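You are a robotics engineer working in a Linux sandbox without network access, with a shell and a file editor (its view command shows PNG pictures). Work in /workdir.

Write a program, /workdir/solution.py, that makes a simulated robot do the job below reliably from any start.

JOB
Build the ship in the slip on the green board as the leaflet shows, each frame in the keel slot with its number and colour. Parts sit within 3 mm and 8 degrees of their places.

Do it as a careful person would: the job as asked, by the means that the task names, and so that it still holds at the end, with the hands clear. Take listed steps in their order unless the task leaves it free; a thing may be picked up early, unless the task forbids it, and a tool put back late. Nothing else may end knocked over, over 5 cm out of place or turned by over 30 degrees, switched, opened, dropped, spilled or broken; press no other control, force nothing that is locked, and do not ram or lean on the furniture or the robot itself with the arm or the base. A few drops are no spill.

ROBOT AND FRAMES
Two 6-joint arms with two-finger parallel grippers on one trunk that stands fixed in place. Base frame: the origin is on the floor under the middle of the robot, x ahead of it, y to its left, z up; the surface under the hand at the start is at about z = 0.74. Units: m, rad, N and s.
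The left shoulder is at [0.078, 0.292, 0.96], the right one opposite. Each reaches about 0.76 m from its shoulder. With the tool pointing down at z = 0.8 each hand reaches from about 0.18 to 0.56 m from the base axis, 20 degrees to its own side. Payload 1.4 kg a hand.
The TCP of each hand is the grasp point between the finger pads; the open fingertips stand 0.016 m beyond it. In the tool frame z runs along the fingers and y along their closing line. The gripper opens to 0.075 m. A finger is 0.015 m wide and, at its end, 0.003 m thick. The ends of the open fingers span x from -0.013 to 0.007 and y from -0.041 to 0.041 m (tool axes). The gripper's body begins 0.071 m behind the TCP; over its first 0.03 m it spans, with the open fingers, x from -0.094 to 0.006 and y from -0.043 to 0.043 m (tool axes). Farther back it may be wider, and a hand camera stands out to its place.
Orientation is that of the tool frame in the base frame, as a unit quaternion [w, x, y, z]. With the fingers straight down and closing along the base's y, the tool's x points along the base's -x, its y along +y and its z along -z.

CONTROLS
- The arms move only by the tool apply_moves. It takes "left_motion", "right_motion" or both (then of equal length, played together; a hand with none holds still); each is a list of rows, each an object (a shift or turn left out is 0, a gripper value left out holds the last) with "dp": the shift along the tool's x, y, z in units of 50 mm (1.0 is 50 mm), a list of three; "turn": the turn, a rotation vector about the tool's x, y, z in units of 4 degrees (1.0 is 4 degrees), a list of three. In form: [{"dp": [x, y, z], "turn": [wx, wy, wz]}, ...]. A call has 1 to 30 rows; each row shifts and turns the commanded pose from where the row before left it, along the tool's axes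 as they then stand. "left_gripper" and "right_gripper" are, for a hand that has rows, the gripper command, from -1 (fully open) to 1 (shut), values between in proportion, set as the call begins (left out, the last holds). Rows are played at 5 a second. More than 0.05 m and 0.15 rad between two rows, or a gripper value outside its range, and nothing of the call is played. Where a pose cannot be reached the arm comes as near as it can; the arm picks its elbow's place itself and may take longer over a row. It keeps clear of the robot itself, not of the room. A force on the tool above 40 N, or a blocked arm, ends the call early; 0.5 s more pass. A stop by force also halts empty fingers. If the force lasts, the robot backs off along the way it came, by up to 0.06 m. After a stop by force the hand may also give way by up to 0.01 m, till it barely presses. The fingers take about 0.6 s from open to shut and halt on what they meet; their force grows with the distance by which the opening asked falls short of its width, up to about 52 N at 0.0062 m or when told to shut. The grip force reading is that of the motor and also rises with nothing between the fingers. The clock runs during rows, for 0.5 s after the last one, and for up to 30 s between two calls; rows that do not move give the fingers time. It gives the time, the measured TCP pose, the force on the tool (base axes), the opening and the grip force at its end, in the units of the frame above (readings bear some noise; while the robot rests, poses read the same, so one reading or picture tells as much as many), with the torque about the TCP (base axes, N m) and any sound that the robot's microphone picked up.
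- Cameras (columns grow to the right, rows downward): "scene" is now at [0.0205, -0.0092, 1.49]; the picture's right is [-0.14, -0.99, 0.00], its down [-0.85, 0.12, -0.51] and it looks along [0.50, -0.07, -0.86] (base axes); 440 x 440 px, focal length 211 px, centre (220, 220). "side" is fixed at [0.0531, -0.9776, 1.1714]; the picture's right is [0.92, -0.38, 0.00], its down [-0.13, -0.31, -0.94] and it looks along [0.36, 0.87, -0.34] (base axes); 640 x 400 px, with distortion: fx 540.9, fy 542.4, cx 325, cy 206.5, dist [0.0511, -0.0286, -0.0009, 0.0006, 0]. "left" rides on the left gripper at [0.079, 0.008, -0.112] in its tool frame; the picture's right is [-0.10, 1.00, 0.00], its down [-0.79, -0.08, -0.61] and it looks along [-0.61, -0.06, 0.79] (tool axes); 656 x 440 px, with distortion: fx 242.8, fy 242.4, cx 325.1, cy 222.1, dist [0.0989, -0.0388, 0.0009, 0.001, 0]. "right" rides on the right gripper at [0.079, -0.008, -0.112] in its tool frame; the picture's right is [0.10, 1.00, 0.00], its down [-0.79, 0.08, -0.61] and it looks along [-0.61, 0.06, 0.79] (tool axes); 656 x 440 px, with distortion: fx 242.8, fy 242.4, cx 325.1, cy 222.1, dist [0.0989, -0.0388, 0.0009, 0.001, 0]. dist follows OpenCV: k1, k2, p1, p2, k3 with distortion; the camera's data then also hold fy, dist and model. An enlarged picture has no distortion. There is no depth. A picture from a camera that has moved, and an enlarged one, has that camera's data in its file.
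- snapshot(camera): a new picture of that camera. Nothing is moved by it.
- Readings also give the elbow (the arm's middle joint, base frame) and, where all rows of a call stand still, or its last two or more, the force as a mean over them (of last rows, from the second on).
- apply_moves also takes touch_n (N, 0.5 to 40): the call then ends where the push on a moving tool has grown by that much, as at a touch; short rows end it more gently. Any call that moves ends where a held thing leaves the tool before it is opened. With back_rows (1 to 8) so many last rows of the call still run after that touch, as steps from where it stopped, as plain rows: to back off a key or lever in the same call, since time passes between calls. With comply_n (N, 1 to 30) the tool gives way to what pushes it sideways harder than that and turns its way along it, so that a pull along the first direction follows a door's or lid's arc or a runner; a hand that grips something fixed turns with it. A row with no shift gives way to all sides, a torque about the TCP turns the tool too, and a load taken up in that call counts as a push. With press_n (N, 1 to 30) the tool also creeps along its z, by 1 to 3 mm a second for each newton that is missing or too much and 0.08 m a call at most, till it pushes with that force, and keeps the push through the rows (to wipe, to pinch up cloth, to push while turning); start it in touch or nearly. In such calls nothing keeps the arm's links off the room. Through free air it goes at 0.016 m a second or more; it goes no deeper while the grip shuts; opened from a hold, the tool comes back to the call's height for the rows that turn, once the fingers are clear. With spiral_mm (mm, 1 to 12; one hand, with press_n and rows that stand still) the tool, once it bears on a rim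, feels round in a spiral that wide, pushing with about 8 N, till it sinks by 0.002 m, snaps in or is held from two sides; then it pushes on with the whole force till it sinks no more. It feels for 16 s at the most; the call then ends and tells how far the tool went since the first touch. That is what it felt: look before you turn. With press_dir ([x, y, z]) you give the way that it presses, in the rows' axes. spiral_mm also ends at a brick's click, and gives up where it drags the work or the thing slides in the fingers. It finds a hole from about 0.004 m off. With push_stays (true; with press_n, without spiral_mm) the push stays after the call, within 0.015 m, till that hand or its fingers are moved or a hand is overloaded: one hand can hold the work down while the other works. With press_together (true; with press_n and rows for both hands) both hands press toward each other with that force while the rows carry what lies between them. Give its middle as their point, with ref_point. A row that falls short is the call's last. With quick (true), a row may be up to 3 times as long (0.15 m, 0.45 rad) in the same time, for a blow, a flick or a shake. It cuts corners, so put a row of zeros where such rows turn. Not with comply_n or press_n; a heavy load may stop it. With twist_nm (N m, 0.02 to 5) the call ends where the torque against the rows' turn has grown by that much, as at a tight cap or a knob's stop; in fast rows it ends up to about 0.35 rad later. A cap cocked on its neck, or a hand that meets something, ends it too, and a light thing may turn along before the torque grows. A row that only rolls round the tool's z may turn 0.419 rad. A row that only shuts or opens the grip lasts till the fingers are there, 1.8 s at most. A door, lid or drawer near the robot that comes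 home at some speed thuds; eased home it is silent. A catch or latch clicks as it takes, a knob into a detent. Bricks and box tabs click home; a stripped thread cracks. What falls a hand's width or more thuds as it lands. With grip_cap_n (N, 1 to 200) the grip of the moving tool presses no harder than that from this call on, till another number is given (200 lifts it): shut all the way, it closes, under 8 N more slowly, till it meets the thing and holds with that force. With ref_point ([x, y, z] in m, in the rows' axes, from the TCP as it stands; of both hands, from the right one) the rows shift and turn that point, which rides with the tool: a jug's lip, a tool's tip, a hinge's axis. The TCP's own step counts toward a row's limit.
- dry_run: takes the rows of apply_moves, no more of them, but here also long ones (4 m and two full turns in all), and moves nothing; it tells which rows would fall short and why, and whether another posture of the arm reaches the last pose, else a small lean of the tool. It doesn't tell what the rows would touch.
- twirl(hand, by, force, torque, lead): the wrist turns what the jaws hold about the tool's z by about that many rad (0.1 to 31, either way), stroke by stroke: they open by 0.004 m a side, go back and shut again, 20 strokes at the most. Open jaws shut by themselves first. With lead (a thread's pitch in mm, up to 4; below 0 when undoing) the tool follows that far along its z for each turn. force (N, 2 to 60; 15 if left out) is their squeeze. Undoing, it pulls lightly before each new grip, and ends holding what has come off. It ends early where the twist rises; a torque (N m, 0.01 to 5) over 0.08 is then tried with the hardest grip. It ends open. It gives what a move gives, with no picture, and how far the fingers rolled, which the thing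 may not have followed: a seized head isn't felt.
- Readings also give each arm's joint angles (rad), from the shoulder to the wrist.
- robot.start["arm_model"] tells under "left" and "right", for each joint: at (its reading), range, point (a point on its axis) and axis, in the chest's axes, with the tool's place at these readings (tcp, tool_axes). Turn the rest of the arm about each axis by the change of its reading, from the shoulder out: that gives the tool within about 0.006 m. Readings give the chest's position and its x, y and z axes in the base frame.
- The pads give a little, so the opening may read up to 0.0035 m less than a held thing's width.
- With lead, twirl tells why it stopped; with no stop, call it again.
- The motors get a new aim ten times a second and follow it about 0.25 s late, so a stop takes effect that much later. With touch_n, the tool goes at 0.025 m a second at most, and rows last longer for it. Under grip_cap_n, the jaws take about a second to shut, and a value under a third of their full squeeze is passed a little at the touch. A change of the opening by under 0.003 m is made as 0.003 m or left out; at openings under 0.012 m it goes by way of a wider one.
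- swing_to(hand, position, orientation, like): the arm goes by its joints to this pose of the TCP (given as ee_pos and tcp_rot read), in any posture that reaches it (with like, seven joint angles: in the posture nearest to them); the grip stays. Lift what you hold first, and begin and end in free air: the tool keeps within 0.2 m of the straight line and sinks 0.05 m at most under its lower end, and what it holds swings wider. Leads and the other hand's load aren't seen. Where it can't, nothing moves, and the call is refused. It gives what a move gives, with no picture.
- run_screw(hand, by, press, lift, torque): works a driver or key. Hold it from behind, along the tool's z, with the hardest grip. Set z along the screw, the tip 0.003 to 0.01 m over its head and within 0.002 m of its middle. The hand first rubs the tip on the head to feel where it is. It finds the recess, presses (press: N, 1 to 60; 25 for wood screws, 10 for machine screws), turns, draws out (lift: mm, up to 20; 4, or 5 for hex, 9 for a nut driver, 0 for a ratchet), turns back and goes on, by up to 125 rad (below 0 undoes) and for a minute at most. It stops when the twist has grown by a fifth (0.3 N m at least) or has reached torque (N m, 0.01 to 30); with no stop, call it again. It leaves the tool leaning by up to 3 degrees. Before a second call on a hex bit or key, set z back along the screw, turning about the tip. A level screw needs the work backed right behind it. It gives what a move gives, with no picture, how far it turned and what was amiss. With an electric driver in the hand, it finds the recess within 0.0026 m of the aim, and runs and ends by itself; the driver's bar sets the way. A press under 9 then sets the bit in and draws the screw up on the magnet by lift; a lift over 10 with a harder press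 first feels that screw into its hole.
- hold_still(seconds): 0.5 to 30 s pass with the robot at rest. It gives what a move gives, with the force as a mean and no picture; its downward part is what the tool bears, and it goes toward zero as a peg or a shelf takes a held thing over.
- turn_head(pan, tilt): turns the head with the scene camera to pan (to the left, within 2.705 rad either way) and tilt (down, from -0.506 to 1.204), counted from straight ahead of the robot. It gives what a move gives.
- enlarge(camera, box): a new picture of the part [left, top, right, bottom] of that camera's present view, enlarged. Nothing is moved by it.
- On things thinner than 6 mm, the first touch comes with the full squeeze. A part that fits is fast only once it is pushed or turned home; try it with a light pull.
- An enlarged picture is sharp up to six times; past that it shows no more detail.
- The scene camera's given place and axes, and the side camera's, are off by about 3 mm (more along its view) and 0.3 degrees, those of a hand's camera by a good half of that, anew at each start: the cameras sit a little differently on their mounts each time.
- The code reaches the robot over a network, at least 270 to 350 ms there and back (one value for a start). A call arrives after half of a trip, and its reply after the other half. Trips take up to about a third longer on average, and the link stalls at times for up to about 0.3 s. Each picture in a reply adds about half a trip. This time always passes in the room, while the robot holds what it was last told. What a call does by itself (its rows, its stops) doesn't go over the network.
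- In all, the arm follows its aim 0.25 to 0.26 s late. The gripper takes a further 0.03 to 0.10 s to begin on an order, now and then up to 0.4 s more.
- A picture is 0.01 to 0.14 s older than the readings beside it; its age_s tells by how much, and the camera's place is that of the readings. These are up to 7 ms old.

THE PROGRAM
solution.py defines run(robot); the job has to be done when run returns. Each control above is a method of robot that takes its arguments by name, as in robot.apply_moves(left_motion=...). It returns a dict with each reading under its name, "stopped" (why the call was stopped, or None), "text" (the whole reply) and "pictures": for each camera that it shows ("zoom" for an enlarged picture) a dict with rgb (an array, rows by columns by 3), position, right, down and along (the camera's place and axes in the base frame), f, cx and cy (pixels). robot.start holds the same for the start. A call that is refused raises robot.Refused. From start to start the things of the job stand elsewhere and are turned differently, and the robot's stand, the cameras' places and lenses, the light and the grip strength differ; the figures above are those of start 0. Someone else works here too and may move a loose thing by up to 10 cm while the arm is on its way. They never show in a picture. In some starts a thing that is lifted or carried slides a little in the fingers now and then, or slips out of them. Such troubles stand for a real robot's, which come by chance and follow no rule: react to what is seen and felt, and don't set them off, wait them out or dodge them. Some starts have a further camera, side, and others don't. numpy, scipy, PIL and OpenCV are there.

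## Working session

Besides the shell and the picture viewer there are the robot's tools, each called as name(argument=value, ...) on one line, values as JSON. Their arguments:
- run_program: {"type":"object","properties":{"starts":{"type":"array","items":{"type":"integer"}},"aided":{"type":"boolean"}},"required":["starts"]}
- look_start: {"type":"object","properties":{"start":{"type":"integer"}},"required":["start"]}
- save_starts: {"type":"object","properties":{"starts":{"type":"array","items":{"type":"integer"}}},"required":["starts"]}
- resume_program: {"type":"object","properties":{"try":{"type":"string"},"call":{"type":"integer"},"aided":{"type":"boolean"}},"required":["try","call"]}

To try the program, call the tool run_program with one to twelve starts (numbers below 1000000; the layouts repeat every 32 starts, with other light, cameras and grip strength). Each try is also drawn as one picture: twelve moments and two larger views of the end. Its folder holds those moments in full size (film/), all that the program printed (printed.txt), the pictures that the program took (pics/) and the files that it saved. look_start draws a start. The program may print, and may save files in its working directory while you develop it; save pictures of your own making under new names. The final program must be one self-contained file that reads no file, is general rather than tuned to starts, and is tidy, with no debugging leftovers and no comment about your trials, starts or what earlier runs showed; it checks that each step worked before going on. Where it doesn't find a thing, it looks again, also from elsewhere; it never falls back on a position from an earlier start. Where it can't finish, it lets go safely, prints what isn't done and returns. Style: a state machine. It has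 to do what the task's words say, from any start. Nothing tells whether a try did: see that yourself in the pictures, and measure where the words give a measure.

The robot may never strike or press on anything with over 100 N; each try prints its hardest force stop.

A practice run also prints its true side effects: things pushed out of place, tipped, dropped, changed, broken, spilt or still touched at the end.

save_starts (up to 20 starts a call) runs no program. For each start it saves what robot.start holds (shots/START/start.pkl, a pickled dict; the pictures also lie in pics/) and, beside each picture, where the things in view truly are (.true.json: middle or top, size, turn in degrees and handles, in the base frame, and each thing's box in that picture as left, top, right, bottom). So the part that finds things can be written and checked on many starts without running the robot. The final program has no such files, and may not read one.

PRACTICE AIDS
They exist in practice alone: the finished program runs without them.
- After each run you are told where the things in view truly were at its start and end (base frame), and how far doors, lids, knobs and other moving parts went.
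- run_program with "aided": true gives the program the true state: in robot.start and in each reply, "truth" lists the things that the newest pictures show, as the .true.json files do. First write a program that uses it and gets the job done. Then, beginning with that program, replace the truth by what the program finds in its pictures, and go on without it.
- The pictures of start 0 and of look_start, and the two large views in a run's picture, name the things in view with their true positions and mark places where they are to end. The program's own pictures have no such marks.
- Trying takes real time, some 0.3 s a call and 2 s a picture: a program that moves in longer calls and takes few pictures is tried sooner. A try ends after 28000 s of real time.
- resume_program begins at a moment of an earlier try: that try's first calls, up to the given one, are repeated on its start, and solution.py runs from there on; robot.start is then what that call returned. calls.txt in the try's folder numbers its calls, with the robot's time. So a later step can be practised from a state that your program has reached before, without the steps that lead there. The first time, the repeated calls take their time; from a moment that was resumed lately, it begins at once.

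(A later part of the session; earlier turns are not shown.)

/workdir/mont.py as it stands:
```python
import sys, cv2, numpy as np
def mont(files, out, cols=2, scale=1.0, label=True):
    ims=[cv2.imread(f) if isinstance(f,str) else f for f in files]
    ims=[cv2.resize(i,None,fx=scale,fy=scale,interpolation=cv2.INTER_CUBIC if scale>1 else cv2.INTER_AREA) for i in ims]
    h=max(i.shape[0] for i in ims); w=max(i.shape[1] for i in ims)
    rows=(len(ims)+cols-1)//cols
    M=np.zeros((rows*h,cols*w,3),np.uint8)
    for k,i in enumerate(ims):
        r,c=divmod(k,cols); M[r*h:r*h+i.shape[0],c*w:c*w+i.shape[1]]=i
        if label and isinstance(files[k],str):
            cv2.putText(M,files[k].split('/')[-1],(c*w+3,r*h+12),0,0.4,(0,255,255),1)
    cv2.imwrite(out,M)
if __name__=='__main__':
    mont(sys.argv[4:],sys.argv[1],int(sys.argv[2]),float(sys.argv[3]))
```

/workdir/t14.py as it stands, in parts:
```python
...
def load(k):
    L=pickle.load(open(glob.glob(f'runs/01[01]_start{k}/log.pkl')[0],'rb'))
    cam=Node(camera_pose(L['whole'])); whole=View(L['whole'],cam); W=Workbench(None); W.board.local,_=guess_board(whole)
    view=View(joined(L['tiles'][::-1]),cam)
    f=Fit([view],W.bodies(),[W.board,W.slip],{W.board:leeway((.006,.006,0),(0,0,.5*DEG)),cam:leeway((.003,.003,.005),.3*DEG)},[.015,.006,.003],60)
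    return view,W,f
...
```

```bash
cd /workdir; cat src/40_vision.py
```

```text
# ----------------------------------------------------------------------------- seeing
# The models are drawn as a camera would see them, and their poses are changed until the drawn
# edges and grid lines lie on those of the pictures.

TINT_SPREAD = np.array([0.5, 0.2, 0.22], np.float32)    # how far a surface may stray from its colour
TINT_STEP = np.array([0.2, 0.09, 0.11], np.float32)     # a step in colour that makes a fair edge


def tint(rgb):
    """Log brightness and two log colour ratios."""
    r, g, b = np.moveaxis(np.log(np.maximum(rgb, 0) + np.float32(10)), -1, 0)
    return np.stack([0.4 * r + 0.45 * g + 0.15 * b, r - g, b - g], -1)


def shade(up):
    """Share of a surface's colour that shows, by the upward part of its normal."""
    return np.array([0.56, 0.56, 0.5]) + np.where(up > 0, 0.46, 0.12)[:, None] * up[:, None]


def camera_pose(picture):
    axes = np.array([picture["right"], picture["down"], picture["along"]]).T
    return pose(picture["position"], square_up(axes))


class View:
    """An undistorted picture and the camera node that took it."""

    def __init__(self, picture, camera):
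        self.camera = camera
        self.f, self.centre = picture["f"], np.array([picture["cx"], picture["cy"]]) - 0.5
        self.rgb = cv2.GaussianBlur(np.asarray(picture["rgb"], np.float32), (0, 0), 0.6)
        self.height, self.width = self.rgb.shape[:2]
        self.gain = None
        self.extras = []                    # bodies that only this view shows

    def keep(self, extras):
        """Makes the view hold good after its camera and these bodies have moved on."""
        self.camera, self.extras = Node(self.camera.pose), [Body(body.shape, body.pose) for body in extras]
        return self

    def pixels(self, seen):
        return self.f * seen[..., :2] / np.maximum(seen[..., 2:], 1e-3) + self.centre

    def project(self, points):
        return self.pixels(apply(inv(self.camera.pose), points))

    def around(self, points, margin):
        """The piece of the view that shows the points, with a margin in pixels."""
        uv, size = self.project(points), np.array([self.width, self.height])
        low = np.clip(uv.min(0) - margin, 0, size - 8).astype(int)
        high = np.clip(uv.max(0) + margin, low + 8, size).astype(int)
        piece = copy.copy(self)
        piece.rgb, piece.centre = self.rgb[low[1]:high[1], low[0]:high[0]], self.centre - low
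        piece.width, piece.height = high - low
        return piece

    def inside(self, uv, margin=0):
        return ((uv >= margin) & (uv <= np.array([self.width, self.height]) - 1 - margin)).all(-1)

    def sample(self, uv, image=None):
        return cv2.remap(self.rgb if image is None else image, uv.astype(np.float32), None, cv2.INTER_LINEAR,
                         borderMode=cv2.BORDER_REPLICATE)


def zoomed(robot, name, camera, points, least):
    """A view from a camera, enlarged to the piece that holds the points, but to no less than a share of the whole."""
    lens = robot.start["pictures"][name]
    size = np.array(lens["rgb"].shape[1::-1])
    low, high = np.zeros(2), size
    if points is not None:
        seen = apply(inv(camera.pose), points)
        uv = lens["f"] * seen[:, :2] / np.maximum(seen[:, 2:], 0.02) + (lens["cx"], lens["cy"])
        low, high = np.clip(uv.min(0) - 40 * least, 0, size), np.clip(uv.max(0) + 40 * least, 0, size)
    half = size * np.clip(np.max((high - low) / size), least, 1) / 2
    middle = np.clip((low + high) / 2, half, size - half)
    box = np.rint(np.r_[middle - half, middle + half]).astype(int).tolist()
    return View(robot.enlarge(camera=name, box=box)["pictures"]["zoom"], camera)


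def cut_near(loop, near=0.02):
    out = []
    for a, b in zip(loop, np.roll(loop, -1, 0)):
        if a[2] >= near:
            out.append(a)
        if (a[2] >= near) != (b[2] >= near):
            out.append(a + (b - a) * (near - a[2]) / (b[2] - a[2]))
    return np.array(out).reshape(-1, 3)


class Drawing:
    """Bodies as a view should show them: per pixel the face, and per face its colour and body."""

    def __init__(self, view, bodies):
        self.view = view
        self.nearness = np.zeros((view.height, view.width), np.float32)
        self.face = np.zeros((view.height, view.width), np.int32)
        colours, owners = [np.zeros((1, 3))], [[-1]]
        to_camera, count = inv(view.camera.pose), 1
        for index, body in enumerate(bodies + view.extras):
            T, shape = body.pose, body.shape
            self.paint(shape, to_camera @ T, count)
            colours.append(shape.colours * shade(shape.normals @ T[2, :3]))
            owners.append([index] * len(shape.normals))
            count += len(shape.normals)
        self.colours, self.owners = np.vstack(colours).astype(np.float32), np.concatenate(owners)
        if view.gain is None:
            view.gain = self.exposure()

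    def paint(self, shape, T, offset):
        view, first = self.view, shape.first[:-1]
        seen, normals = apply(T, shape.points), shape.normals @ T[:3, :3].T
        plane = np.sum(seen[first] * normals, 1)
        uv = view.pixels(seen)
        near, far = np.minimum.reduceat(seen[:, 2], first), np.maximum.reduceat(seen[:, 2], first)
        low, high = np.minimum.reduceat(uv, first), np.maximum.reduceat(uv, first)
        size = np.array([view.width, view.height])
        shown = (plane < -1e-6) & (far > 0.02) & (((high >= 0) & (low < size)).all(1) | (near < 0.02))
        for k in np.flatnonzero(shown):
            span = slice(shape.first[k], shape.first[k + 1])
            if near[k] < 0.02:
                loops = [view.pixels(cut_near(loop)) for loop in np.split(seen[span], shape.cuts[k])]
                loops = [loop for loop in loops if len(loop)]
                low[k], high[k] = np.vstack(loops).min(0), np.vstack(loops).max(0)
            else:
                loops = np.split(uv[span], shape.cuts[k]) if len(shape.cuts[k]) else [uv[span]]
            x0, y0 = max(int(low[k, 0]), 0), max(int(low[k, 1]), 0)
            x1, y1 = min(int(high[k, 0]) + 2, view.width), min(int(high[k, 1]) + 2, view.height)
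            if x1 <= x0 or y1 <= y0:
                continue
            mask = np.zeros((y1 - y0, x1 - x0), np.uint8)
            cv2.fillPoly(mask, [np.rint((loop - (x0, y0)) * 8).astype(np.int32) for loop in loops], 1, shift=3)
            a, b, c = (normals[k] / plane[k]).tolist()
            xs = (np.arange(x0, x1, dtype=np.float32) - float(view.centre[0])) * (a / view.f)
            ys = (np.arange(y0, y1, dtype=np.float32) - float(view.centre[1])) * (b / view.f) + c
            nearness = np.clip(xs + ys[:, None], float(1 / far[k]), float(1 / max(near[k], 0.02)))
            front = (nearness > self.nearness[y0:y1, x0:x1]) & mask.view(bool)
            np.copyto(self.nearness[y0:y1, x0:x1], nearness, where=front)
            np.copyto(self.face[y0:y1, x0:x1], offset + k, where=front)

    def exposure(self):
        """Per colour, how much brighter the picture is than the drawing."""
        drawn, seen = self.colours[self.face[::4, ::4]].reshape(-1, 3), self.view.rgb[::4, ::4].reshape(-1, 3)
        alike = (drawn.sum(1) > 200) & (np.abs(tint(drawn) - tint(seen)) < (0.9, 0.3, 0.35)).all(1)
        if alike.sum() < 200:
            return np.ones(3, np.float32)
        return np.median((seen[alike] + 5) / (drawn[alike] + 5), 0).astype(np.float32)

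    def at(self, uv):
        x, y = np.clip(np.rint(uv).astype(int), 0, (self.view.width - 1, self.view.height - 1)).T
        return self.face[y, x], 1 / np.maximum(self.nearness[y, x], 1e-3)


def points_along(view, T, starts, ends, spacing):
    """Points spread over the segments, `spacing` pixels apart: segment, own place, pixel, direction, depth."""
    a, b = apply(T, starts), apply(T, ends)
    length = norm(b - a, axis=1)
    depth = np.maximum(np.minimum(a[:, 2], b[:, 2]), 0.1)
    counts = np.floor(length * view.f / depth / 2 + RNG.random(len(a))).astype(int)
    which = np.repeat(np.arange(len(a)), counts)
    share = ((np.arange(len(which)) - np.repeat(np.cumsum(counts) - counts, counts) + 0.5) / counts[which])[:, None]
    own = starts[which] + share * (ends - starts)[which]
    seen = apply(T, own)
    uv = view.pixels(seen)
    step = view.pixels(seen + ((b - a)[which] / counts[which, None])) - uv
    run = np.floor(np.cumsum(np.minimum(norm(step, axis=1), spacing)) / spacing)
    keep = (np.diff(run, prepend=0) > 0) & (seen[:, 2] > 0.03) & view.inside(uv, 4)
    return which[keep], own[keep], uv[keep], unit(step[keep]), seen[keep, 2]


class Marks:
    """Points on one body's edges or grid lines, with the places across them where the picture has the like."""
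    CHOICES = 4

    def __init__(self, drawing, index, body, reach, printed):
        view, shape = drawing.view, body.shape
        self.view, self.body, self.printed = view, body, printed
        T = inv(view.camera.pose) @ body.pose
        if printed:
            which, own, uv, along, depth = points_along(view, T, shape.lines[:, 0], shape.lines[:, 1], 22)
        else:
            edges = shape.edges
            sight = inv(T)[:3, 3] - edges[:, :3]
            front_a, front_b = np.sum(sight * edges[:, 6:9], 1) > 0, np.sum(sight * edges[:, 9:12], 1) > 0
            edges = edges[np.where(edges[:, 12] > 0, front_a != front_b, front_a | front_b)]
            spacing = np.clip(norm(shape.high - shape.low) * view.f / max(T[2, 3], 0.1) / 40, 3, 9)
            which, own, uv, along, depth = points_along(view, T, edges[:, :3], edges[:, 3:6], spacing)
        across = np.c_[-along[:, 1], along[:, 0]]
        faces, depths = (np.stack(sides, 1) for sides in zip(drawing.at(uv - 2 * across), drawing.at(uv + 2 * across)))
        mine, known = drawing.owners[faces] == index, drawing.colours[faces].any(2)
        known &= ~(mine & shape.shiny)
        tints = tint(drawing.colours[faces])
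        if printed:
            keep = mine.all(1) & (view.f * 0.02 / depth > 12)
        else:
            bulge = 0.007 * mine * edges[which, 12:]    # a round body stands out in front of its outline
            clear = (depths + bulge).min(1) > depth * (1 - 5 / view.f) - 0.0005
            keep = clear & mine.any(1) & (norm((tints[:, 1] - tints[:, 0]) / TINT_STEP, axis=1) > 0.9)
        self.own, self.uv, self.across, self.depth = own[keep], uv[keep], across[keep], depth[keep]
        if len(self.own):
            steps = int(np.clip(reach * view.f / np.median(self.depth), 2.5, 60)) + 4
            self.search(along[keep], tints[keep], known[keep], steps)

    def search(self, along, tints, known, steps):
        """Finds the best few places for each mark, given the tints on its two sides, as far as they are known."""
        view = self.view
        offsets = np.arange(-steps, steps + 1)
        line = self.uv[:, None] + offsets[None, :, None] * self.across[:, None]
        slides = (-4, -2, 0, 2, 4) if self.printed else (-1.5, 0, 1.5)
        profile = sum(view.sample(line + slide * along[:, None]) for slide in slides) / (len(slides) * view.gain)
        colour = tint(profile)
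        if self.printed:
            sides, light = np.stack([colour[:, :-6], colour[:, 6:]], 2), colour[..., 0]
            response = (light[:, 2:-4] + 2 * light[:, 3:-3] + light[:, 4:-2]) / 4 - sides[..., 0].mean(2)
            strength = np.clip((light[:, 3:-3] - sides[..., 0].max(2) - 0.02) / 0.08, 0, 1)
        else:
            sides = np.stack([colour[:, 1:-5], colour[:, 5:-1]], 2)
            response = norm(profile[:, 4:-2] - profile[:, 2:-4], axis=2)
            expected, change = (tints[:, 1:] - tints[:, :1]) / TINT_STEP, (colour[:, 4:-2] - colour[:, 2:-4]) / TINT_STEP
            step = np.where(known.all(1)[:, None], np.sum(change * unit(expected), 2), 0.7 * norm(change, axis=2))
            strength = np.clip((step - 0.15) / (0.35 * np.minimum(norm(expected, axis=2), 4)), 0, 1)
        stray = (sides - tints[:, None]) / TINT_SPREAD * known[:, None, :, None]
        stray[..., 0] *= np.where(stray[..., 0] < 0, 0.7, 1)            # shadows are common
        strength = strength / (1 + (np.sum(stray ** 2, (2, 3)) / 5) ** 2)
        left, middle, right = response[:, :-2], response[:, 1:-1], response[:, 2:]
        strength = strength[:, 1:-1] * ((middle > left) & (middle >= right)) * view.inside(line[:, 4:-4], 2)
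        place = offsets[4:-4] + 0.5 * (left - right) / np.minimum(left - 2 * middle + right, -1e-6)
        best = np.argsort(-strength, axis=1)[:, :self.CHOICES]
        self.strength = np.take_along_axis(strength, best, 1)
        self.offset = np.where(self.strength > 0, np.take_along_axis(place, best, 1), 0)

    def slope(self, node):
        """How the marks move across themselves, in pixels, for a twist of the node in its own axes."""
        sign = int(self.body.rides_on(node)) - int(self.view.camera.rides_on(node))
        if sign == 0:
            return np.zeros((len(self.own), 6))
        ray = (self.uv - self.view.centre) / self.view.f
        push = np.c_[self.across, -np.sum(self.across * ray, 1)] * (self.view.f / self.depth)[:, None]
        to_node = inv(node.pose)
        push = push @ (to_node @ self.view.camera.pose)[:3, :3].T
        return sign * np.c_[push, np.cross(apply(to_node @ self.body.pose, self.own), push)]

    def misses(self):
        return self.offset - np.sum((self.view.project(apply(self.body.pose, self.own)) - self.uv) * self.across, 1)[:, None]

    def agreement(self):
        """For each mark, how well the picture bears it out, beyond what chance does for a shiny body; 1 at best."""
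        width, chance = np.maximum(1.0, 0.0003 * self.view.f / self.depth)[:, None], 0.35 * self.body.shape.shiny
        best = np.max(np.minimum(2 * self.strength, 1) * np.exp(-0.5 * (self.misses() / width) ** 2), 1)
        return (best - chance) / (1 - chance)


def leeway(shift, turn, pivot=(0, 0, 0), axes=np.eye(3)):
    """The twists by which a node may well be off: shifts along `axes` and turns about them through `pivot`."""
    shift, turn = axes * np.broadcast_to(shift, 3), axes * np.broadcast_to(turn, 3)
    return np.block([[shift, skew(pivot) @ turn], [np.zeros((3, 3)), turn]])


class Fit:
    """Moves the nodes in `free` (node: leeway) until the bodies in `watched` match the views."""

    def __init__(self, views, bodies, watched, free, reaches, starts=24):
        self.free = free
        self.base = {node: node.local for node in free}
        self.spans = dict(zip(free, np.split(np.arange(sum(b.shape[1] for b in free.values())),
                                             np.cumsum([b.shape[1] for b in free.values()]))))
        self.x = np.zeros(sum(len(span) for span in self.spans.values()))
        self.spread = np.eye(len(self.x))
        for stage, reach in enumerate(reaches):
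            self.marks = []
            for view in views:
                drawing = Drawing(view, bodies)
                for body in watched:
                    for printed in (False, True)[:1 + bool(len(body.shape.lines))]:
                        marks = Marks(drawing, bodies.index(body), body, reach, printed)
                        if len(marks.own):
                            self.marks.append(marks)
            if self.marks and free:
                self.solve(reach, starts if stage == 0 else 1)

    def solve(self, reach, starts):
        marks = self.marks
        slope = np.vstack([np.hstack([m.slope(node) @ basis for node, basis in self.free.items()]) for m in marks])
        offset = np.vstack([m.offset for m in marks]) + (slope @ self.x)[:, None]
        strength = np.vstack([m.strength for m in marks])
        per_metre = np.concatenate([m.view.f / m.depth for m in marks])
        fine = np.hypot(0.5, 0.00012 * per_metre)
        x = self.x + RNG.standard_normal((starts, len(self.x))) * (np.arange(starts) > 0)[:, None]
        widest = reach / (4 if starts > 1 else 2.5)
        for blur in np.r_[np.geomspace(widest, 0.0001, 10), 0, 0, 0]:
            width = np.hypot(fine, blur * per_metre)
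            miss = offset - (x @ slope.T)[:, :, None]
            like = strength * np.exp(-0.5 * (miss / width[:, None]) ** 2)
            share = like / (like.sum(2, keepdims=True) + 0.1)
            weight = 0.25 / width ** 2
            normal = np.einsum("sn,ni,nj->sij", share.sum(2) * weight, slope, slope, optimize=True) + np.eye(x.shape[1])
            x = np.linalg.solve(normal, ((np.sum(share * offset, 2) * weight) @ slope)[..., None])[..., 0]
        best = np.argmax(0.25 * np.log(like.sum(2) + 0.1).sum(1) - 0.5 * np.sum(x * x, 1))
        self.x, self.spread = x[best], inv(normal[best])
        for node, basis in self.free.items():
            node.local = self.base[node] @ twist_pose(basis @ self.x[self.spans[node]])

    def undo(self):
        for node, local in self.base.items():
            node.local = local

    def covariance(self, node):
        span = self.spans[node]
        return self.free[node] @ self.spread[np.ix_(span, span)] @ self.free[node].T

    def support(self, bodies=None, views=None):
        """The share of the marks that the pictures bear out, and how many marks there are."""
        values = [m.agreement() for m in self.marks if m.body in (bodies or [m.body]) and m.view in (views or [m.view])]
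        values = np.concatenate(values) if values else np.zeros(0)
        return values.sum() / (len(values) + 3), len(values)


def match_colours(view, bodies, tool, basis):
    """Moves a tool that may be far off, within its leeway, until its camera sees the drawn colours."""
    drawing = Drawing(view, bodies)
    uv = RNG.random((2500, 2)) * (view.width - 1, view.height - 1)
    face, depth = drawing.at(uv)
    fixed = np.array([not body.rides_on(tool) for body in bodies] + [False])
    keep = fixed[drawing.owners[face]]
    points = (np.c_[(uv - view.centre) / view.f, np.ones(len(uv))] * depth[:, None])[keep]
    expected = tint(drawing.colours[face[keep]])
    free = (fixed[drawing.owners[drawing.face]] | (drawing.face == 0)).astype(np.float32)
    seen = tint(cv2.GaussianBlur(view.rgb, (0, 0), 1.5) / view.gain)
    mount, middle, spread = view.camera.local, np.zeros(6), np.eye(6)
    for count in (1200, 500, 400, 300, 300, 300, 300):
        tries = RNG.multivariate_normal(middle, spread, count)
        uv = view.pixels(apply(inv(twist_pose(tries @ basis.T) @ mount) @ mount, points))
        weight = view.inside(uv) * view.sample(uv, free)
        stray = np.sum(((view.sample(uv, seen) - expected) / TINT_SPREAD) ** 2, 2)
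        score = np.sum(weight / (1 + stray / 3), 1) / (weight.sum(1) + 20) - 0.0005 * np.sum(tries ** 2, 1)
        best = tries[np.argsort(-score)[:30]]
        middle, spread = best.mean(0), 1.5 * np.cov(best.T)
    tool.local = tool.local @ twist_pose(basis @ middle)
```

```bash
cd /workdir; cat t49.py; echo ------; cat t61.py; echo ------; cat t33.py; echo -----; cat t62.py; echo ----; cat dbg.py
```

```text
# rebuild a Builder from a run's state, offline
from dev import *
import re
src=open('dbg.py').read()
for fn in ('_nodes','_restore'):
    exec(re.search(rf'def {fn}\(.*?(?=\n\S)',src,re.S)[0])
class R: pass
def builder(run,S):
    r=R(); r.start=pickle.load(open(f'runs/{run}/start.pkl','rb')); B=Builder(r); _restore(B,S); return B
if __name__=='__main__':
    S=[s for s in states('030_start2') if s['state']=='choose']
    B=builder('030_start2',S[2]); bench,arms=B.bench,B.arms
    part=bench.parts[15]; print(part.name,part.pose,part.rest)
    own=own_costs(arms[0],part,bench.board.pose); print(own)
    c=own+grip_costs(arms,part,part.pose,bench.relief(but=part),own<np.inf); print(c.min())
    print(hemmed_in(bench,arms))
import functools
@functools.lru_cache(None)
def picmap(run):
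    moves=set()
    with open(f'runs/{run}/moves.pkl','rb') as f:
        while True:
            try: moves.add(pickle.load(f)[0])
            except EOFError: break
    fs=sorted(glob.glob(f'runs/{run}/pics/*_zoom.png'),key=lambda f:int(os.path.basename(f).split('_')[0]))
    calls=[n for n in range(1,max(moves)+200) if n not in moves]
    return dict(zip(calls,fs))
------
from t49 import *
run='035_start48'; S=[s for s in states(run) if s['state']=='choose']
for s in (S[5],S[-3]):
    B=builder(run,s); bench,arms=B.bench,B.arms
    part=bench.parts[12]; print(s['calls'],part.name,part.middle/MM,yaw_of(part.pose)/DEG,'board',bench.board.pose[:3,3]/MM)
    own=own_costs(arms[0],part,bench.board.pose); relief=bench.relief(but=part)
    for arm in arms:
        for t in range(len(part.grips)):
            for g in np.flatnonzero(own<np.inf):
                T=part.pose@part.grips[t,g]; skin=arm.skin(part.widths[g]+SPARE)
                out=[]
                seeds=None
                for TT in (T,raised(T,0.04)):
                    q,ok=arm.linkage.solve(TT[None],seeds); seeds=q
                    room,gap=room_at(arm,q,skin,relief)
                    Tt,_,joints=arm.linkage.true_chain(q,arm.linkage.error); P=apply(Tt,skin)[0]
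                    beam=norm(np.maximum(np.maximum(SHELF.low-P,P-SHELF.high),0),axis=-1).min()/MM
                    out.append((ok[0],float(strain(arm.linkage,q)[0].round(1)),room[0],gap[0].round(0),beam.round(0)))
                if out[0][0] and out[0][3]>-3 and out[0][1]<np.inf and out[0][4]>0: print(arm.hand,t,'w',part.widths[g]/MM,'lean',round(np.degrees(np.arcsin(-part.grips[0,g][2,0]))),'cam dir',np.degrees(np.arctan2(T[1,0],T[0,0])).round(0),out)
------
from dev import *
class R: pass
def world(k):
    W=Workbench(None); B,P=pickle.load(open(f'v/surv{k}.pkl','rb')); W.board.local=B
    for p in W.parts:
        T,p.merit=P[p.name]
        if p.kind is CASK and T[0,2]>.5: T=T@turned_about(p.shape.middle,(np.pi,0,0))
        p.put(T,W.board)
    r=R(); r.start=pickle.load(open(f'shots/{k}/start.pkl','rb')); return W,[Arm(r,h) for h in HANDS]
def desc(pl):
    lean=np.degrees(np.arcsin(-pl.grip[2,0])); return f"{pl.arm.hand[0].upper()}{pl.cost:.0f}/{lean:.0f}"
if __name__=='__main__':
  for k in map(int,sys.argv[1:]):
    W,arms=world(k); out=[]; t0=time.time(); fetched=[]
    while True:
        p=hemmed_in(W,arms,fetched)
        if not p or p in fetched: break
        try:
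            pl=make_plan(W,arms,p,True); p.put(pl.place.host.pose@pl.place.local,pl.place.host); out.append(f'[early {p.name} {desc(pl)} to {p.pose[:3,3]} {p.pose[:3,2]}]')
        except Trouble: out.append(f'[early {p.name} FAIL]')
        fetched.append(p)
    out.append(f'{time.time()-t0:.0f}s')
    for p in W.parts:
        s=p.name.replace('frame ','f')+':'
        try:
            if not p.found: raise Trouble
            for n in range(3):
                pl=make_plan(W,arms,p); s+=desc(pl)
                p.put(pl.place.host.pose@pl.place.local,pl.place.host)
                if pl.place.host is p.host: break
                s+='>' if pl.place.gates is BOARD_WAY[0] else '>>'
        except Trouble as e: s+='FAIL'; p.put(p.host.pose@p.seat,p.host)
        p.merit=2; p.seated=True; out.append(s)
    print(k,f'{time.time()-t0:.0f}s',' '.join(out),flush=True)
-----
# alias scores on given wide views: all marks, and edges only
from t49 import *
for run,want in (('035_start34',('approach',)),('031_start23',('approach','carry','comb'))):
  SS=states(run); pm=picmap(run); n=0
  for a,b in zip(SS,SS[1:]):
    if a['state'] in want:
        pics=[loadpic(pm[n]) for n in range(a['calls']+1,b['calls']+1) if n in pm]; pics=[p for p in pics if p['f']<240 and p['rgb'].shape[1]>600]
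        if not pics or not b['arm']: continue
        B=builder(run,b); arm,W=B.arm,B.bench; view=View(pics[0],arm.camera); start=arm.tool.local; res=[]
        steady=W.landmarks+[p for p in W.parts if p.seated]
        for step in itertools.product((0,-1,1),repeat=2):
            arm.tool.local=shifted(start,0.02*np.r_[step,0])
            fit=Fit([view],W.bodies()+arm.fingers,steady,{arm.tool:leeway(0.001,0.2*DEG)},[0.002],1); res.append(fit.support()[0])
        res=np.array(res)
        if res[0]<res[1:].max()+0.1: print(run,a['calls'],a['state'],a['part'],res.round(2))
        n+=1
  print(run,n)
----


# ---- development instrumentation
import os, time, pickle, traceback
LIMIT = int(os.environ.get('X', 0)) or __LIMIT__
RESUME = __RESUME__
DROPS = __DROPS__
REAL_LIMIT = __REAL__
_states = open('states.pkl', 'wb')
_log = open('log.txt', 'w', buffering=1)
_looks = open('looks.pkl', 'wb'); _n = [0]; _moves = open('moves.pkl', 'wb')
np.set_printoptions(precision=1, suppress=True, linewidth=250)
def L(*a): print(*a, file=_log)
def _overlay(view, fit):
    im = np.clip(view.rgb, 0, 255).astype(np.uint8)[:, :, ::-1].copy()
    for m in fit.marks:
        if m.view is not view: continue
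        for p, a in zip(view.project(apply(m.body.pose, m.own)), m.agreement()):
            c = (0, 0, 255) if a < 0.4 else ((255, 255, 0) if m.printed else ((255, 0, 0) if m.body not in fit.free else (255, 0, 255)))
            x, y = np.rint(p).astype(int); im[max(y, 0):y + 2, max(x, 0):x + 2] = c
    return im
class _Robot:
    def __init__(s, r): s.r, s.start, s.Refused, s.calls, s.last, s.drop = r, r.start, r.Refused, 0, r.start, None
    def __getattr__(s, k):
        def f(**kw):
            if k == 'apply_moves' and s.drop is not None:
                m = next(a for a in kw if a.endswith('motion')); n = int(s.drop * len(kw[m])); s.drop = None
                if n: f(**{m: kw[m][:n]})
                out = f(**{m: [{}] * 2, m.replace('motion', 'gripper'): 0.0 if s.last[m.replace('motion', 'grip_width')] < 0.02 else -1.0})
                out = f(**{m: [{}] * 4, m.replace('motion', 'gripper'): 1.0})
                L('   INJECTED DROP'); return dict(out, stopped='the held thing left the tool')
            s.calls += 1; out = getattr(s.r, k)(**kw)
            if k != 'enlarge': pickle.dump((s.calls, k, kw, {a: b for a, b in out.items() if a != 'pictures'}), _moves); _moves.flush()
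            if 'truth' in out: s.truth = out['truth']
            if k == 'apply_moves':
                s.last = out
                if out['stopped']: L('   STOP', out['stopped'])
            return out
        return f
def _nodes(B): return {'board': B.bench.board, 'slip': B.bench.slip, 'left': B.arms[0].tool, 'right': B.arms[1].tool, **{p.name: p for p in B.bench.parts}}
_PART, _ARM = 'seated failures astray merit unsearched tried'.split(), 'drift fresh lag command parked calibrated q width'.split()
def _snap(B, name):
    N = _nodes(B); key = {id(n): k for k, n in N.items()}; K = lambda n: key.get(id(n)); p = B.plan
    return dict(calls=B.robot.calls, state=name, nodes={k: (n.local, K(n.parent)) for k, n in N.items()}, head=B.bench.head and B.bench.head.local,
                parts={p.name: {a: copy.copy(getattr(p, a)) for a in _PART} for p in B.bench.parts},
                arms=[dict({k: copy.copy(getattr(a, k)) for k in _ARM}, error=a.linkage.error, doubt=a.linkage.doubt, camera=a.camera.local) for a in B.arms],
                arm=B.arm and B.arm.hand, part=K(B.part), anchor=B.anchor, aim=B.aim.copy(), fetched=[K(p) for p in B.fetched], uninspected=[K(p) for p in B.uninspected],
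                plan=p and (p.cost, p.arm.hand, p.grip, p.width, (K(p.place.host), *p.place[1:])))
def _restore(B, S):
    N = _nodes(B); A = {a.hand: a for a in B.arms}
    for k, (local, parent) in S['nodes'].items(): N[k].local, N[k].parent = local, N.get(parent)
    if S['head'] is not None: B.bench.head = Node(S['head'])
    for k, d in S['parts'].items(): N[k].__dict__.update(d)
    for a, d in zip(B.arms, S['arms']):
        d = dict(d); a.linkage.error, a.linkage.doubt, a.camera.local = d.pop('error'), d.pop('doubt'), d.pop('camera'); a.__dict__.update(d)
        for finger, side in zip(a.fingers, (1, -1)): finger.local = pose((0, side * a.width / 2, 0))
    B.arm, B.part, B.anchor, B.aim, B.fetched = A.get(S['arm']), N.get(S['part']), S['anchor'], S['aim'], [N[k] for k in S['fetched']]
    B.uninspected = [N[k] for k in S['uninspected']] if 'uninspected' in S else B.bench.parts[12:]
    if S['plan']: c, h, g, w, pl = S['plan']; B.plan = Plan(c, A[h], g, w, Place(N[pl[0]], *pl[1:]))
def _load(run, calls, state=None):
    with open(f'/workdir/runs/{run}/states.pkl', 'rb') as f:
        while True:
            S = pickle.load(f)
            if S['calls'] == calls and state in (None, S['state']): return S
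def _wrap(B):
    global Fit
    F0 = Fit
    class Fit(F0):
        def __init__(s, views, bodies, watched, free, reaches, starts=24):
            super().__init__(views, bodies, watched, free, reaches, starts)
            arm = next((a for a in B.arms if a.tool in free), None)
            if not arm and views and views[0].camera is B.bench.head and B.bench.parts[0] in free:
                _n[0] += 1; cv2.imwrite(f'f{_n[0]:03d}.jpg', _overlay(views[0], s), [1, 85])
                L(f'   f{_n[0]:03d} head', *[f'| {getattr(n, "name", "cam")} {s.support([n])[0]:.2f}/{s.support([n])[1]} {pose_twist(inv(s.base[n]) @ n.local) / np.repeat([MM, DEG], 3)}' for n in free])
            if arm and len(free) > 1:
                _n[0] += 1; cv2.imwrite(f'f{_n[0]:03d}.jpg', _overlay(views[0], s), [1, 85])
                for v in views[1:]: cv2.imwrite(f'{"w" if v.camera is arm.camera else "h"}{_n[0]:03d}.jpg', _overlay(v, s), [1, 85])
                if 0: pickle.dump((_n[0], B.robot.calls, B.part.name, views[0].f, views[0].centre, views[0].gain, views[0].camera.pose, cv2.imencode('.jpg', np.clip(views[0].rgb, 0, 255).astype(np.uint8), [1, 95])[1], {**{p.name: p.pose for p in B.bench.known_parts()}, 'board': B.bench.board.pose, 'f0': arm.fingers[0].pose, 'f1': arm.fingers[1].pose}, B.anchor is not None), _looks); _looks.flush()
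                t = pose_twist(inv(s.base[arm.tool]) @ arm.tool.local)
                st = s.support(B.bench.landmarks + [p for p in B.bench.parts if p.seated], [v for v in views if v.camera is arm.camera])
                txt = f'   f{_n[0]:03d} v{len(views)} tool{t[:3] / MM}{t[3:] / DEG} st {st[0]:.2f}/{st[1]}'
                for node in free:
                    if node is not arm.tool and node is not B.bench.head:
                        t = pose_twist(inv(s.base[node]) @ node.local); su = s.support([node] if node is not arm.camera else arm.fingers, views[:1])
                        if su[1] or node is B.part: txt += f' | {getattr(node, "name", "cam")} {su[0]:.2f}/{su[1]} {t[:3] / MM}{t[3:] / DEG}'
                        if views[-1].camera is not arm.camera and node is B.part: su = s.support([node], views[-1:]); txt += f' head {su[0]:.2f}/{su[1]}'
                L(txt)
    def state(name):
        f = getattr(B, name)
        def g():
            L(f'[{B.robot.calls} t={B.robot.last.get("time", 0):.0f} real={time.time() - t0:.0f} cpu={time.process_time():.0f}] {name} {B.part.name if B.part else ""}')
            pickle.dump(_snap(B, name), _states); _states.flush()
            if name == 'choose' and (sum(p.seated for p in B.bench.parts) >= LIMIT + (LIMIT == 19) or time.time() - t0 > REAL_LIMIT): return B.finish
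            if name == 'carry' and DROPS and B.plan.place.host is B.part.host and B.part.name not in dropped and _rng.random() < DROPS:
                dropped.append(B.part.name); B.robot.drop = _rng.random()
            try: out = f()
            except Exception as e: L('   EXC', repr(e)); raise
            if name == 'check' and 'truth' in B.robot.__dict__:
                th = B.robot.truth; th = th['things'] if isinstance(th, dict) else th
                me = apply(B.part.pose, B.part.shape.middle); t = min(th, key=lambda t: norm(t['centre'] - me))
                L('   TRUTH', t['name'], t['centre'], t.get('foot_top_z'), t['yaw'], t['tilt'], 'mine', me / MM)
            if name == 'survey':
                L('   missing', [f'{p.name} {p.merit:.2f}' for p in B.bench.parts if p.merit < SURE and not p.seated])
            if name == 'comb': L(f'   merit {B.part.merit:.2f}', apply(B.part.pose, B.part.shape.middle) / MM, f'tilt {tilt_of(B.part.pose) / DEG:.0f}')
            if name == 'choose' and B.plan and out.__name__ in ('approach', 'calibrate'):
                p = B.plan; L(f'   plan {B.part.name} {p.arm.hand} cost {p.cost:.1f} spot {apply(p.grip, PAD) / MM} lean {np.degrees(np.arcsin(-p.grip[2, 0])):.0f} to {getattr(p.place.host, "name", "board/slip")} {p.place.local[:3, 3] / MM}')
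            return out
        g.__name__ = name; setattr(B, name, g)
    t0 = time.time(); dropped = []; _rng = np.random.default_rng()
    for name in __STATES__: state(name)
    sw0 = B.bench.sway
    def sway(m): out = sw0(m); L(f'   SWAY {m.name} {out / MM:.1f}'); return out
    B.bench.sway = sway
    tb0 = B.take_bearings
    def take_bearings(*a):
        T = B.arm.tool.local; v = tb0(*a); d = (B.arm.tool.local - T)[:3, 3] / MM
        if norm(d) > 8: L('   BEARINGS', d)
        return v
    B.take_bearings = take_bearings
    dp0 = B.depth
    def depth():
        B.gaps = off0
        try: return dp0()
        finally: B.gaps = gaps
    B.depth = depth
    off0 = B.gaps; ta0 = B.tool_at; gate = [0]
    def tool_at(g): gate[0] = g[0]; return ta0(g)
    def gaps():
        g = off0(); pl = B.plan.place; t = pose_twist(inv(pl.host.pose @ pl.local) @ B.part.pose); G = g / MM; long = np.ptp(B.part.kind.ends)
        if gate[1:] != [_n[0]]: L(f'      gate {gate[0]:g} f{_n[0]:03d} {G[0]}{G[1] if long else ""} r{t[3:] / DEG} aim {B.aim[:1 + bool(long), :2].ravel() / MM} d {(B.arm.aimed_pose() - B.arm.tool.pose)[:3, 3] / MM} F {np.array(B.robot.last[B.arm.hand + "_force"])} w {B.arm.width / MM:.1f}')
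        gate[1:] = [_n[0]]
        return g
    B.gaps = gaps; B.tool_at = tool_at
def run(robot):
    if RESUME: robot.start = pickle.load(open(f'/workdir/runs/{RESUME[0]}/start.pkl', 'rb'))
    pickle.dump(robot.start, open('start.pkl', 'wb'))
    B = Builder(_Robot(robot)); _wrap(B)
    if RESUME:
        S = _load(*RESUME); _restore(B, S); B.robot.calls = S['calls']; first = B.prepare
        def prepare(): B.prepare = first; return getattr(B, S['state'])
        B.prepare = prepare
    try: B.run()
    except Exception as e: L(traceback.format_exc()); print('CRASH', repr(e))
```

```bash
cd /workdir; cat dev.py | head -40; python3 t61.py 2>&1 | head -50; ls v/surv*.pkl | tr '\n' ' '; python3 - <<'EOF'
import pickle,glob,re
for k in range(32):
    try:
        B,P=pickle.load(open(f'/workdir/v/surv{k}.pkl','rb'))
    except Exception as e: print(k,'none'); continue
    xs=sorted((round(T[0,3]*1000),round(T[1,3]*1000),n) for n,(T,m) in P.items())
    print(k,(B[:2,3]*1000).round(),xs[:3])
EOF
```

```text
import glob, json, pickle, sys, time, os
exec(compile(''.join(open(f).read() for f in sorted(glob.glob('/workdir/src/[0-8]*.py'))),'lib','exec'))
from mont import mont
np.set_printoptions(precision=2,suppress=True,linewidth=200)
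def loadpic(f):
    d=json.load(open(f.replace('.png','.json'))); d['rgb']=cv2.imread(f)[:,:,::-1].copy()
    if 'dist' in d:
        K=np.array([[d['f'],0,d['cx']-.5],[0,d['fy'],d['cy']-.5],[0,0,1]]); K2=K.copy(); K2[1,1]=d['f']
        d['rgb']=cv2.undistort(d['rgb'],K,np.array(d['dist']),None,K2)
    return d
def overlay(view,fit,s=1.0,crop=None):
    im=cv2.resize(np.clip(view.rgb,0,255).astype(np.uint8)[:,:,::-1],None,fx=s,fy=s,interpolation=cv2.INTER_CUBIC)
    for m in fit.marks:
        if m.view is not view: continue
        for p,a in zip(view.project(apply(m.body.pose,m.own)),m.agreement()):
            c=(0,0,255) if a<0.4 else ((255,255,0) if m.printed else (255,0,0))
            x,y=np.rint((p+.5)*s-.5).astype(int); im[max(y,0):y+2,max(x,0):x+2]=c
    if crop: im=im[int(crop[1]*s):int(crop[3]*s),int(crop[0]*s):int(crop[2]*s)]
    return im
def drawn(view,bodies):
    d=Drawing(view,bodies); return np.clip(d.colours[d.face]*view.gain,0,255).astype(np.uint8)[:,:,::-1]
def plot(Y,w=600,h=230):
    Y=np.array(Y); im=np.full((h,w,3),255,np.uint8); lo,hi=Y.min(),Y.max(); f=lambda v:(h-10-(v-lo)/(hi-lo)*(h-20))
    st=10**np.floor(np.log10(hi-lo)); st/=2 if (hi-lo)/st<3 else 1
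    for v in np.arange(np.ceil(lo/st)*st,hi,st): cv2.line(im,(0,int(f(v))),(w,int(f(v))),(220,)*3); cv2.putText(im,f'{v:.1f}',(0,int(f(v))),0,.4,(0,0,0))
    for y,c in zip(Y.T,[(0,0,255),(0,160,0),(255,0,0),(0,160,255),(200,0,200),(0,0,0)]):
        cv2.polylines(im,[np.c_[np.linspace(30,w-5,len(y)),f(y)].astype(np.int32)],False,c,1,cv2.LINE_AA)
    return im
def states(run):
    out=[]
    with open(f'/workdir/runs/{run}/states.pkl','rb') as f:
        while True:
            try: out.append(pickle.load(f))
            except EOFError: return out
def spose(S,name):
    T,parent=S['nodes'][name]
    return T if parent is None else spose(S,parent)@T
35 deckhouse [ 180.62 -175.76  759.6 ] -122.23505612813368 board [365.71  17.86 745.  ]
right 0 w 34.0 lean -42 cam dir 148.0 [(np.True_, 0.0, np.int64(-1), np.float64(21.0), np.float64(21.0)), (np.True_, 0.0, np.int64(-1), np.float64(2.0), np.float64(2.0))]
right 0 w 34.0 lean -35 cam dir 148.0 [(np.True_, 0.0, np.int64(-1), np.float64(15.0), np.float64(15.0)), (np.True_, 0.0, np.int64(-1), np.float64(1.0), np.float64(1.0))]
right 0 w 34.0 lean -28 cam dir 148.0 [(np.True_, 0.0, np.int64(-1), np.float64(10.0), np.float64(10.0)), (np.True_, 0.0, np.int64(0), np.float64(1.0), np.float64(1.0))]
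right 0 w 34.0 lean -21 cam dir 148.0 [(np.True_, 0.0, np.int64(-1), np.float64(5.0), np.float64(5.0)), (np.True_, 0.0, np.int64(0), np.float64(0.0), np.float64(0.0))]
432 deckhouse [ 180.62 -175.76  759.6 ] -122.23505612813368 board [365.71  17.86 745.  ]
right 0 w 34.0 lean -42 cam dir 148.0 [(np.True_, 0.0, np.int64(3), np.float64(21.0), np.float64(21.0)), (np.True_, 0.0, np.int64(18), np.float64(2.0), np.float64(2.0))]
right 0 w 34.0 lean -35 cam dir 148.0 [(np.True_, 0.0, np.int64(12), np.float64(15.0), np.float64(15.0)), (np.True_, 0.0, np.int64(18), np.float64(1.0), np.float64(1.0))]
right 0 w 34.0 lean -28 cam dir 148.0 [(np.True_, 0.0, np.int64(12), np.float64(10.0), np.float64(10.0)), (np.True_, 0.0, np.int64(18), np.float64(1.0), np.float64(1.0))]
right 0 w 34.0 lean -21 cam dir 148.0 [(np.True_, 0.0, np.int64(12), np.float64(5.0), np.float64(5.0)), (np.True_, 0.0, np.int64(18), np.float64(0.0), np.float64(0.0))]
v/surv0.pkl v/surv1.pkl v/surv10.pkl v/surv11.pkl v/surv12.pkl v/surv13.pkl v/surv14.pkl v/surv15.pkl v/surv2.pkl v/surv3.pkl v/surv4.pkl v/surv5.pkl v/surv6.pkl v/surv7.pkl v/surv8.pkl v/surv9.pkl 0 [471. -91.] [(276, -197, 'deckhouse'), (331, -85, 'keel'), (371, 218, 'frame 7')]
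1 [518. -37.] [(308, -470, 'grating'), (322, 16, 'far cask'), (348, -183, 'near cask')]
2 [520. -85.] [(380, -80, 'keel'), (400, -503, 'capstan'), (419, 314, 'frame 5')]
3 [522. -87.] [(383, -82, 'keel'), (409, -408, 'grating'), (419, -232, 'deckhouse')]
4 [ 472. -135.] [(298, -262, 'grating'), (332, -130, 'keel'), (333, -382, 'capstan')]
5 [ 471. -138.] [(277, -543, 'grating'), (285, -242, 'deckhouse'), (331, -133, 'keel')]
6 [472. -37.] [(269, -327, 'grating'), (273, -183, 'deckhouse'), (332, -32, 'keel')]
7 [367. -87.] [(0, 0, 'deckhouse'), (227, -82, 'keel'), (265, -341, 'far cask')]
8 [ 424. -136.] [(222, -300, 'deckhouse'), (238, -579, 'capstan'), (246, -444, 'grating')]
9 [ 422. -184.] [(219, -202, 'deckhouse'), (230, -536, 'capstan'), (252, -339, 'far cask')]
10 [471.  15.] [(270, -285, 'deckhouse'), (331, 20, 'keel'), (357, -413, 'fore deck')]
11 [517. -85.] [(299, -469, 'capstan'), (334, -350, 'deckhouse'), (377, -80, 'keel')]
12 [ 422. -136.] [(211, -312, 'grating'), (282, -131, 'keel'), (318, -536, 'fore deck')]
13 [521. -35.] [(310, -428, 'deckhouse'), (356, -159, 'far cask'), (381, -30, 'keel')]
14 [519.  17.] [(327, -4, 'deckhouse'), (336, -117, 'grating'), (373, -405, 'fore deck')]
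15 [470. -83.] [(259, -273, 'grating'), (285, -499, 'capstan'), (299, 66, 'far cask')]
16 none
17 none
18 none
19 none
20 none
21 none
22 none
23 none
24 none
25 none
26 none
27 none
28 none
29 none
30 none
31 none
```

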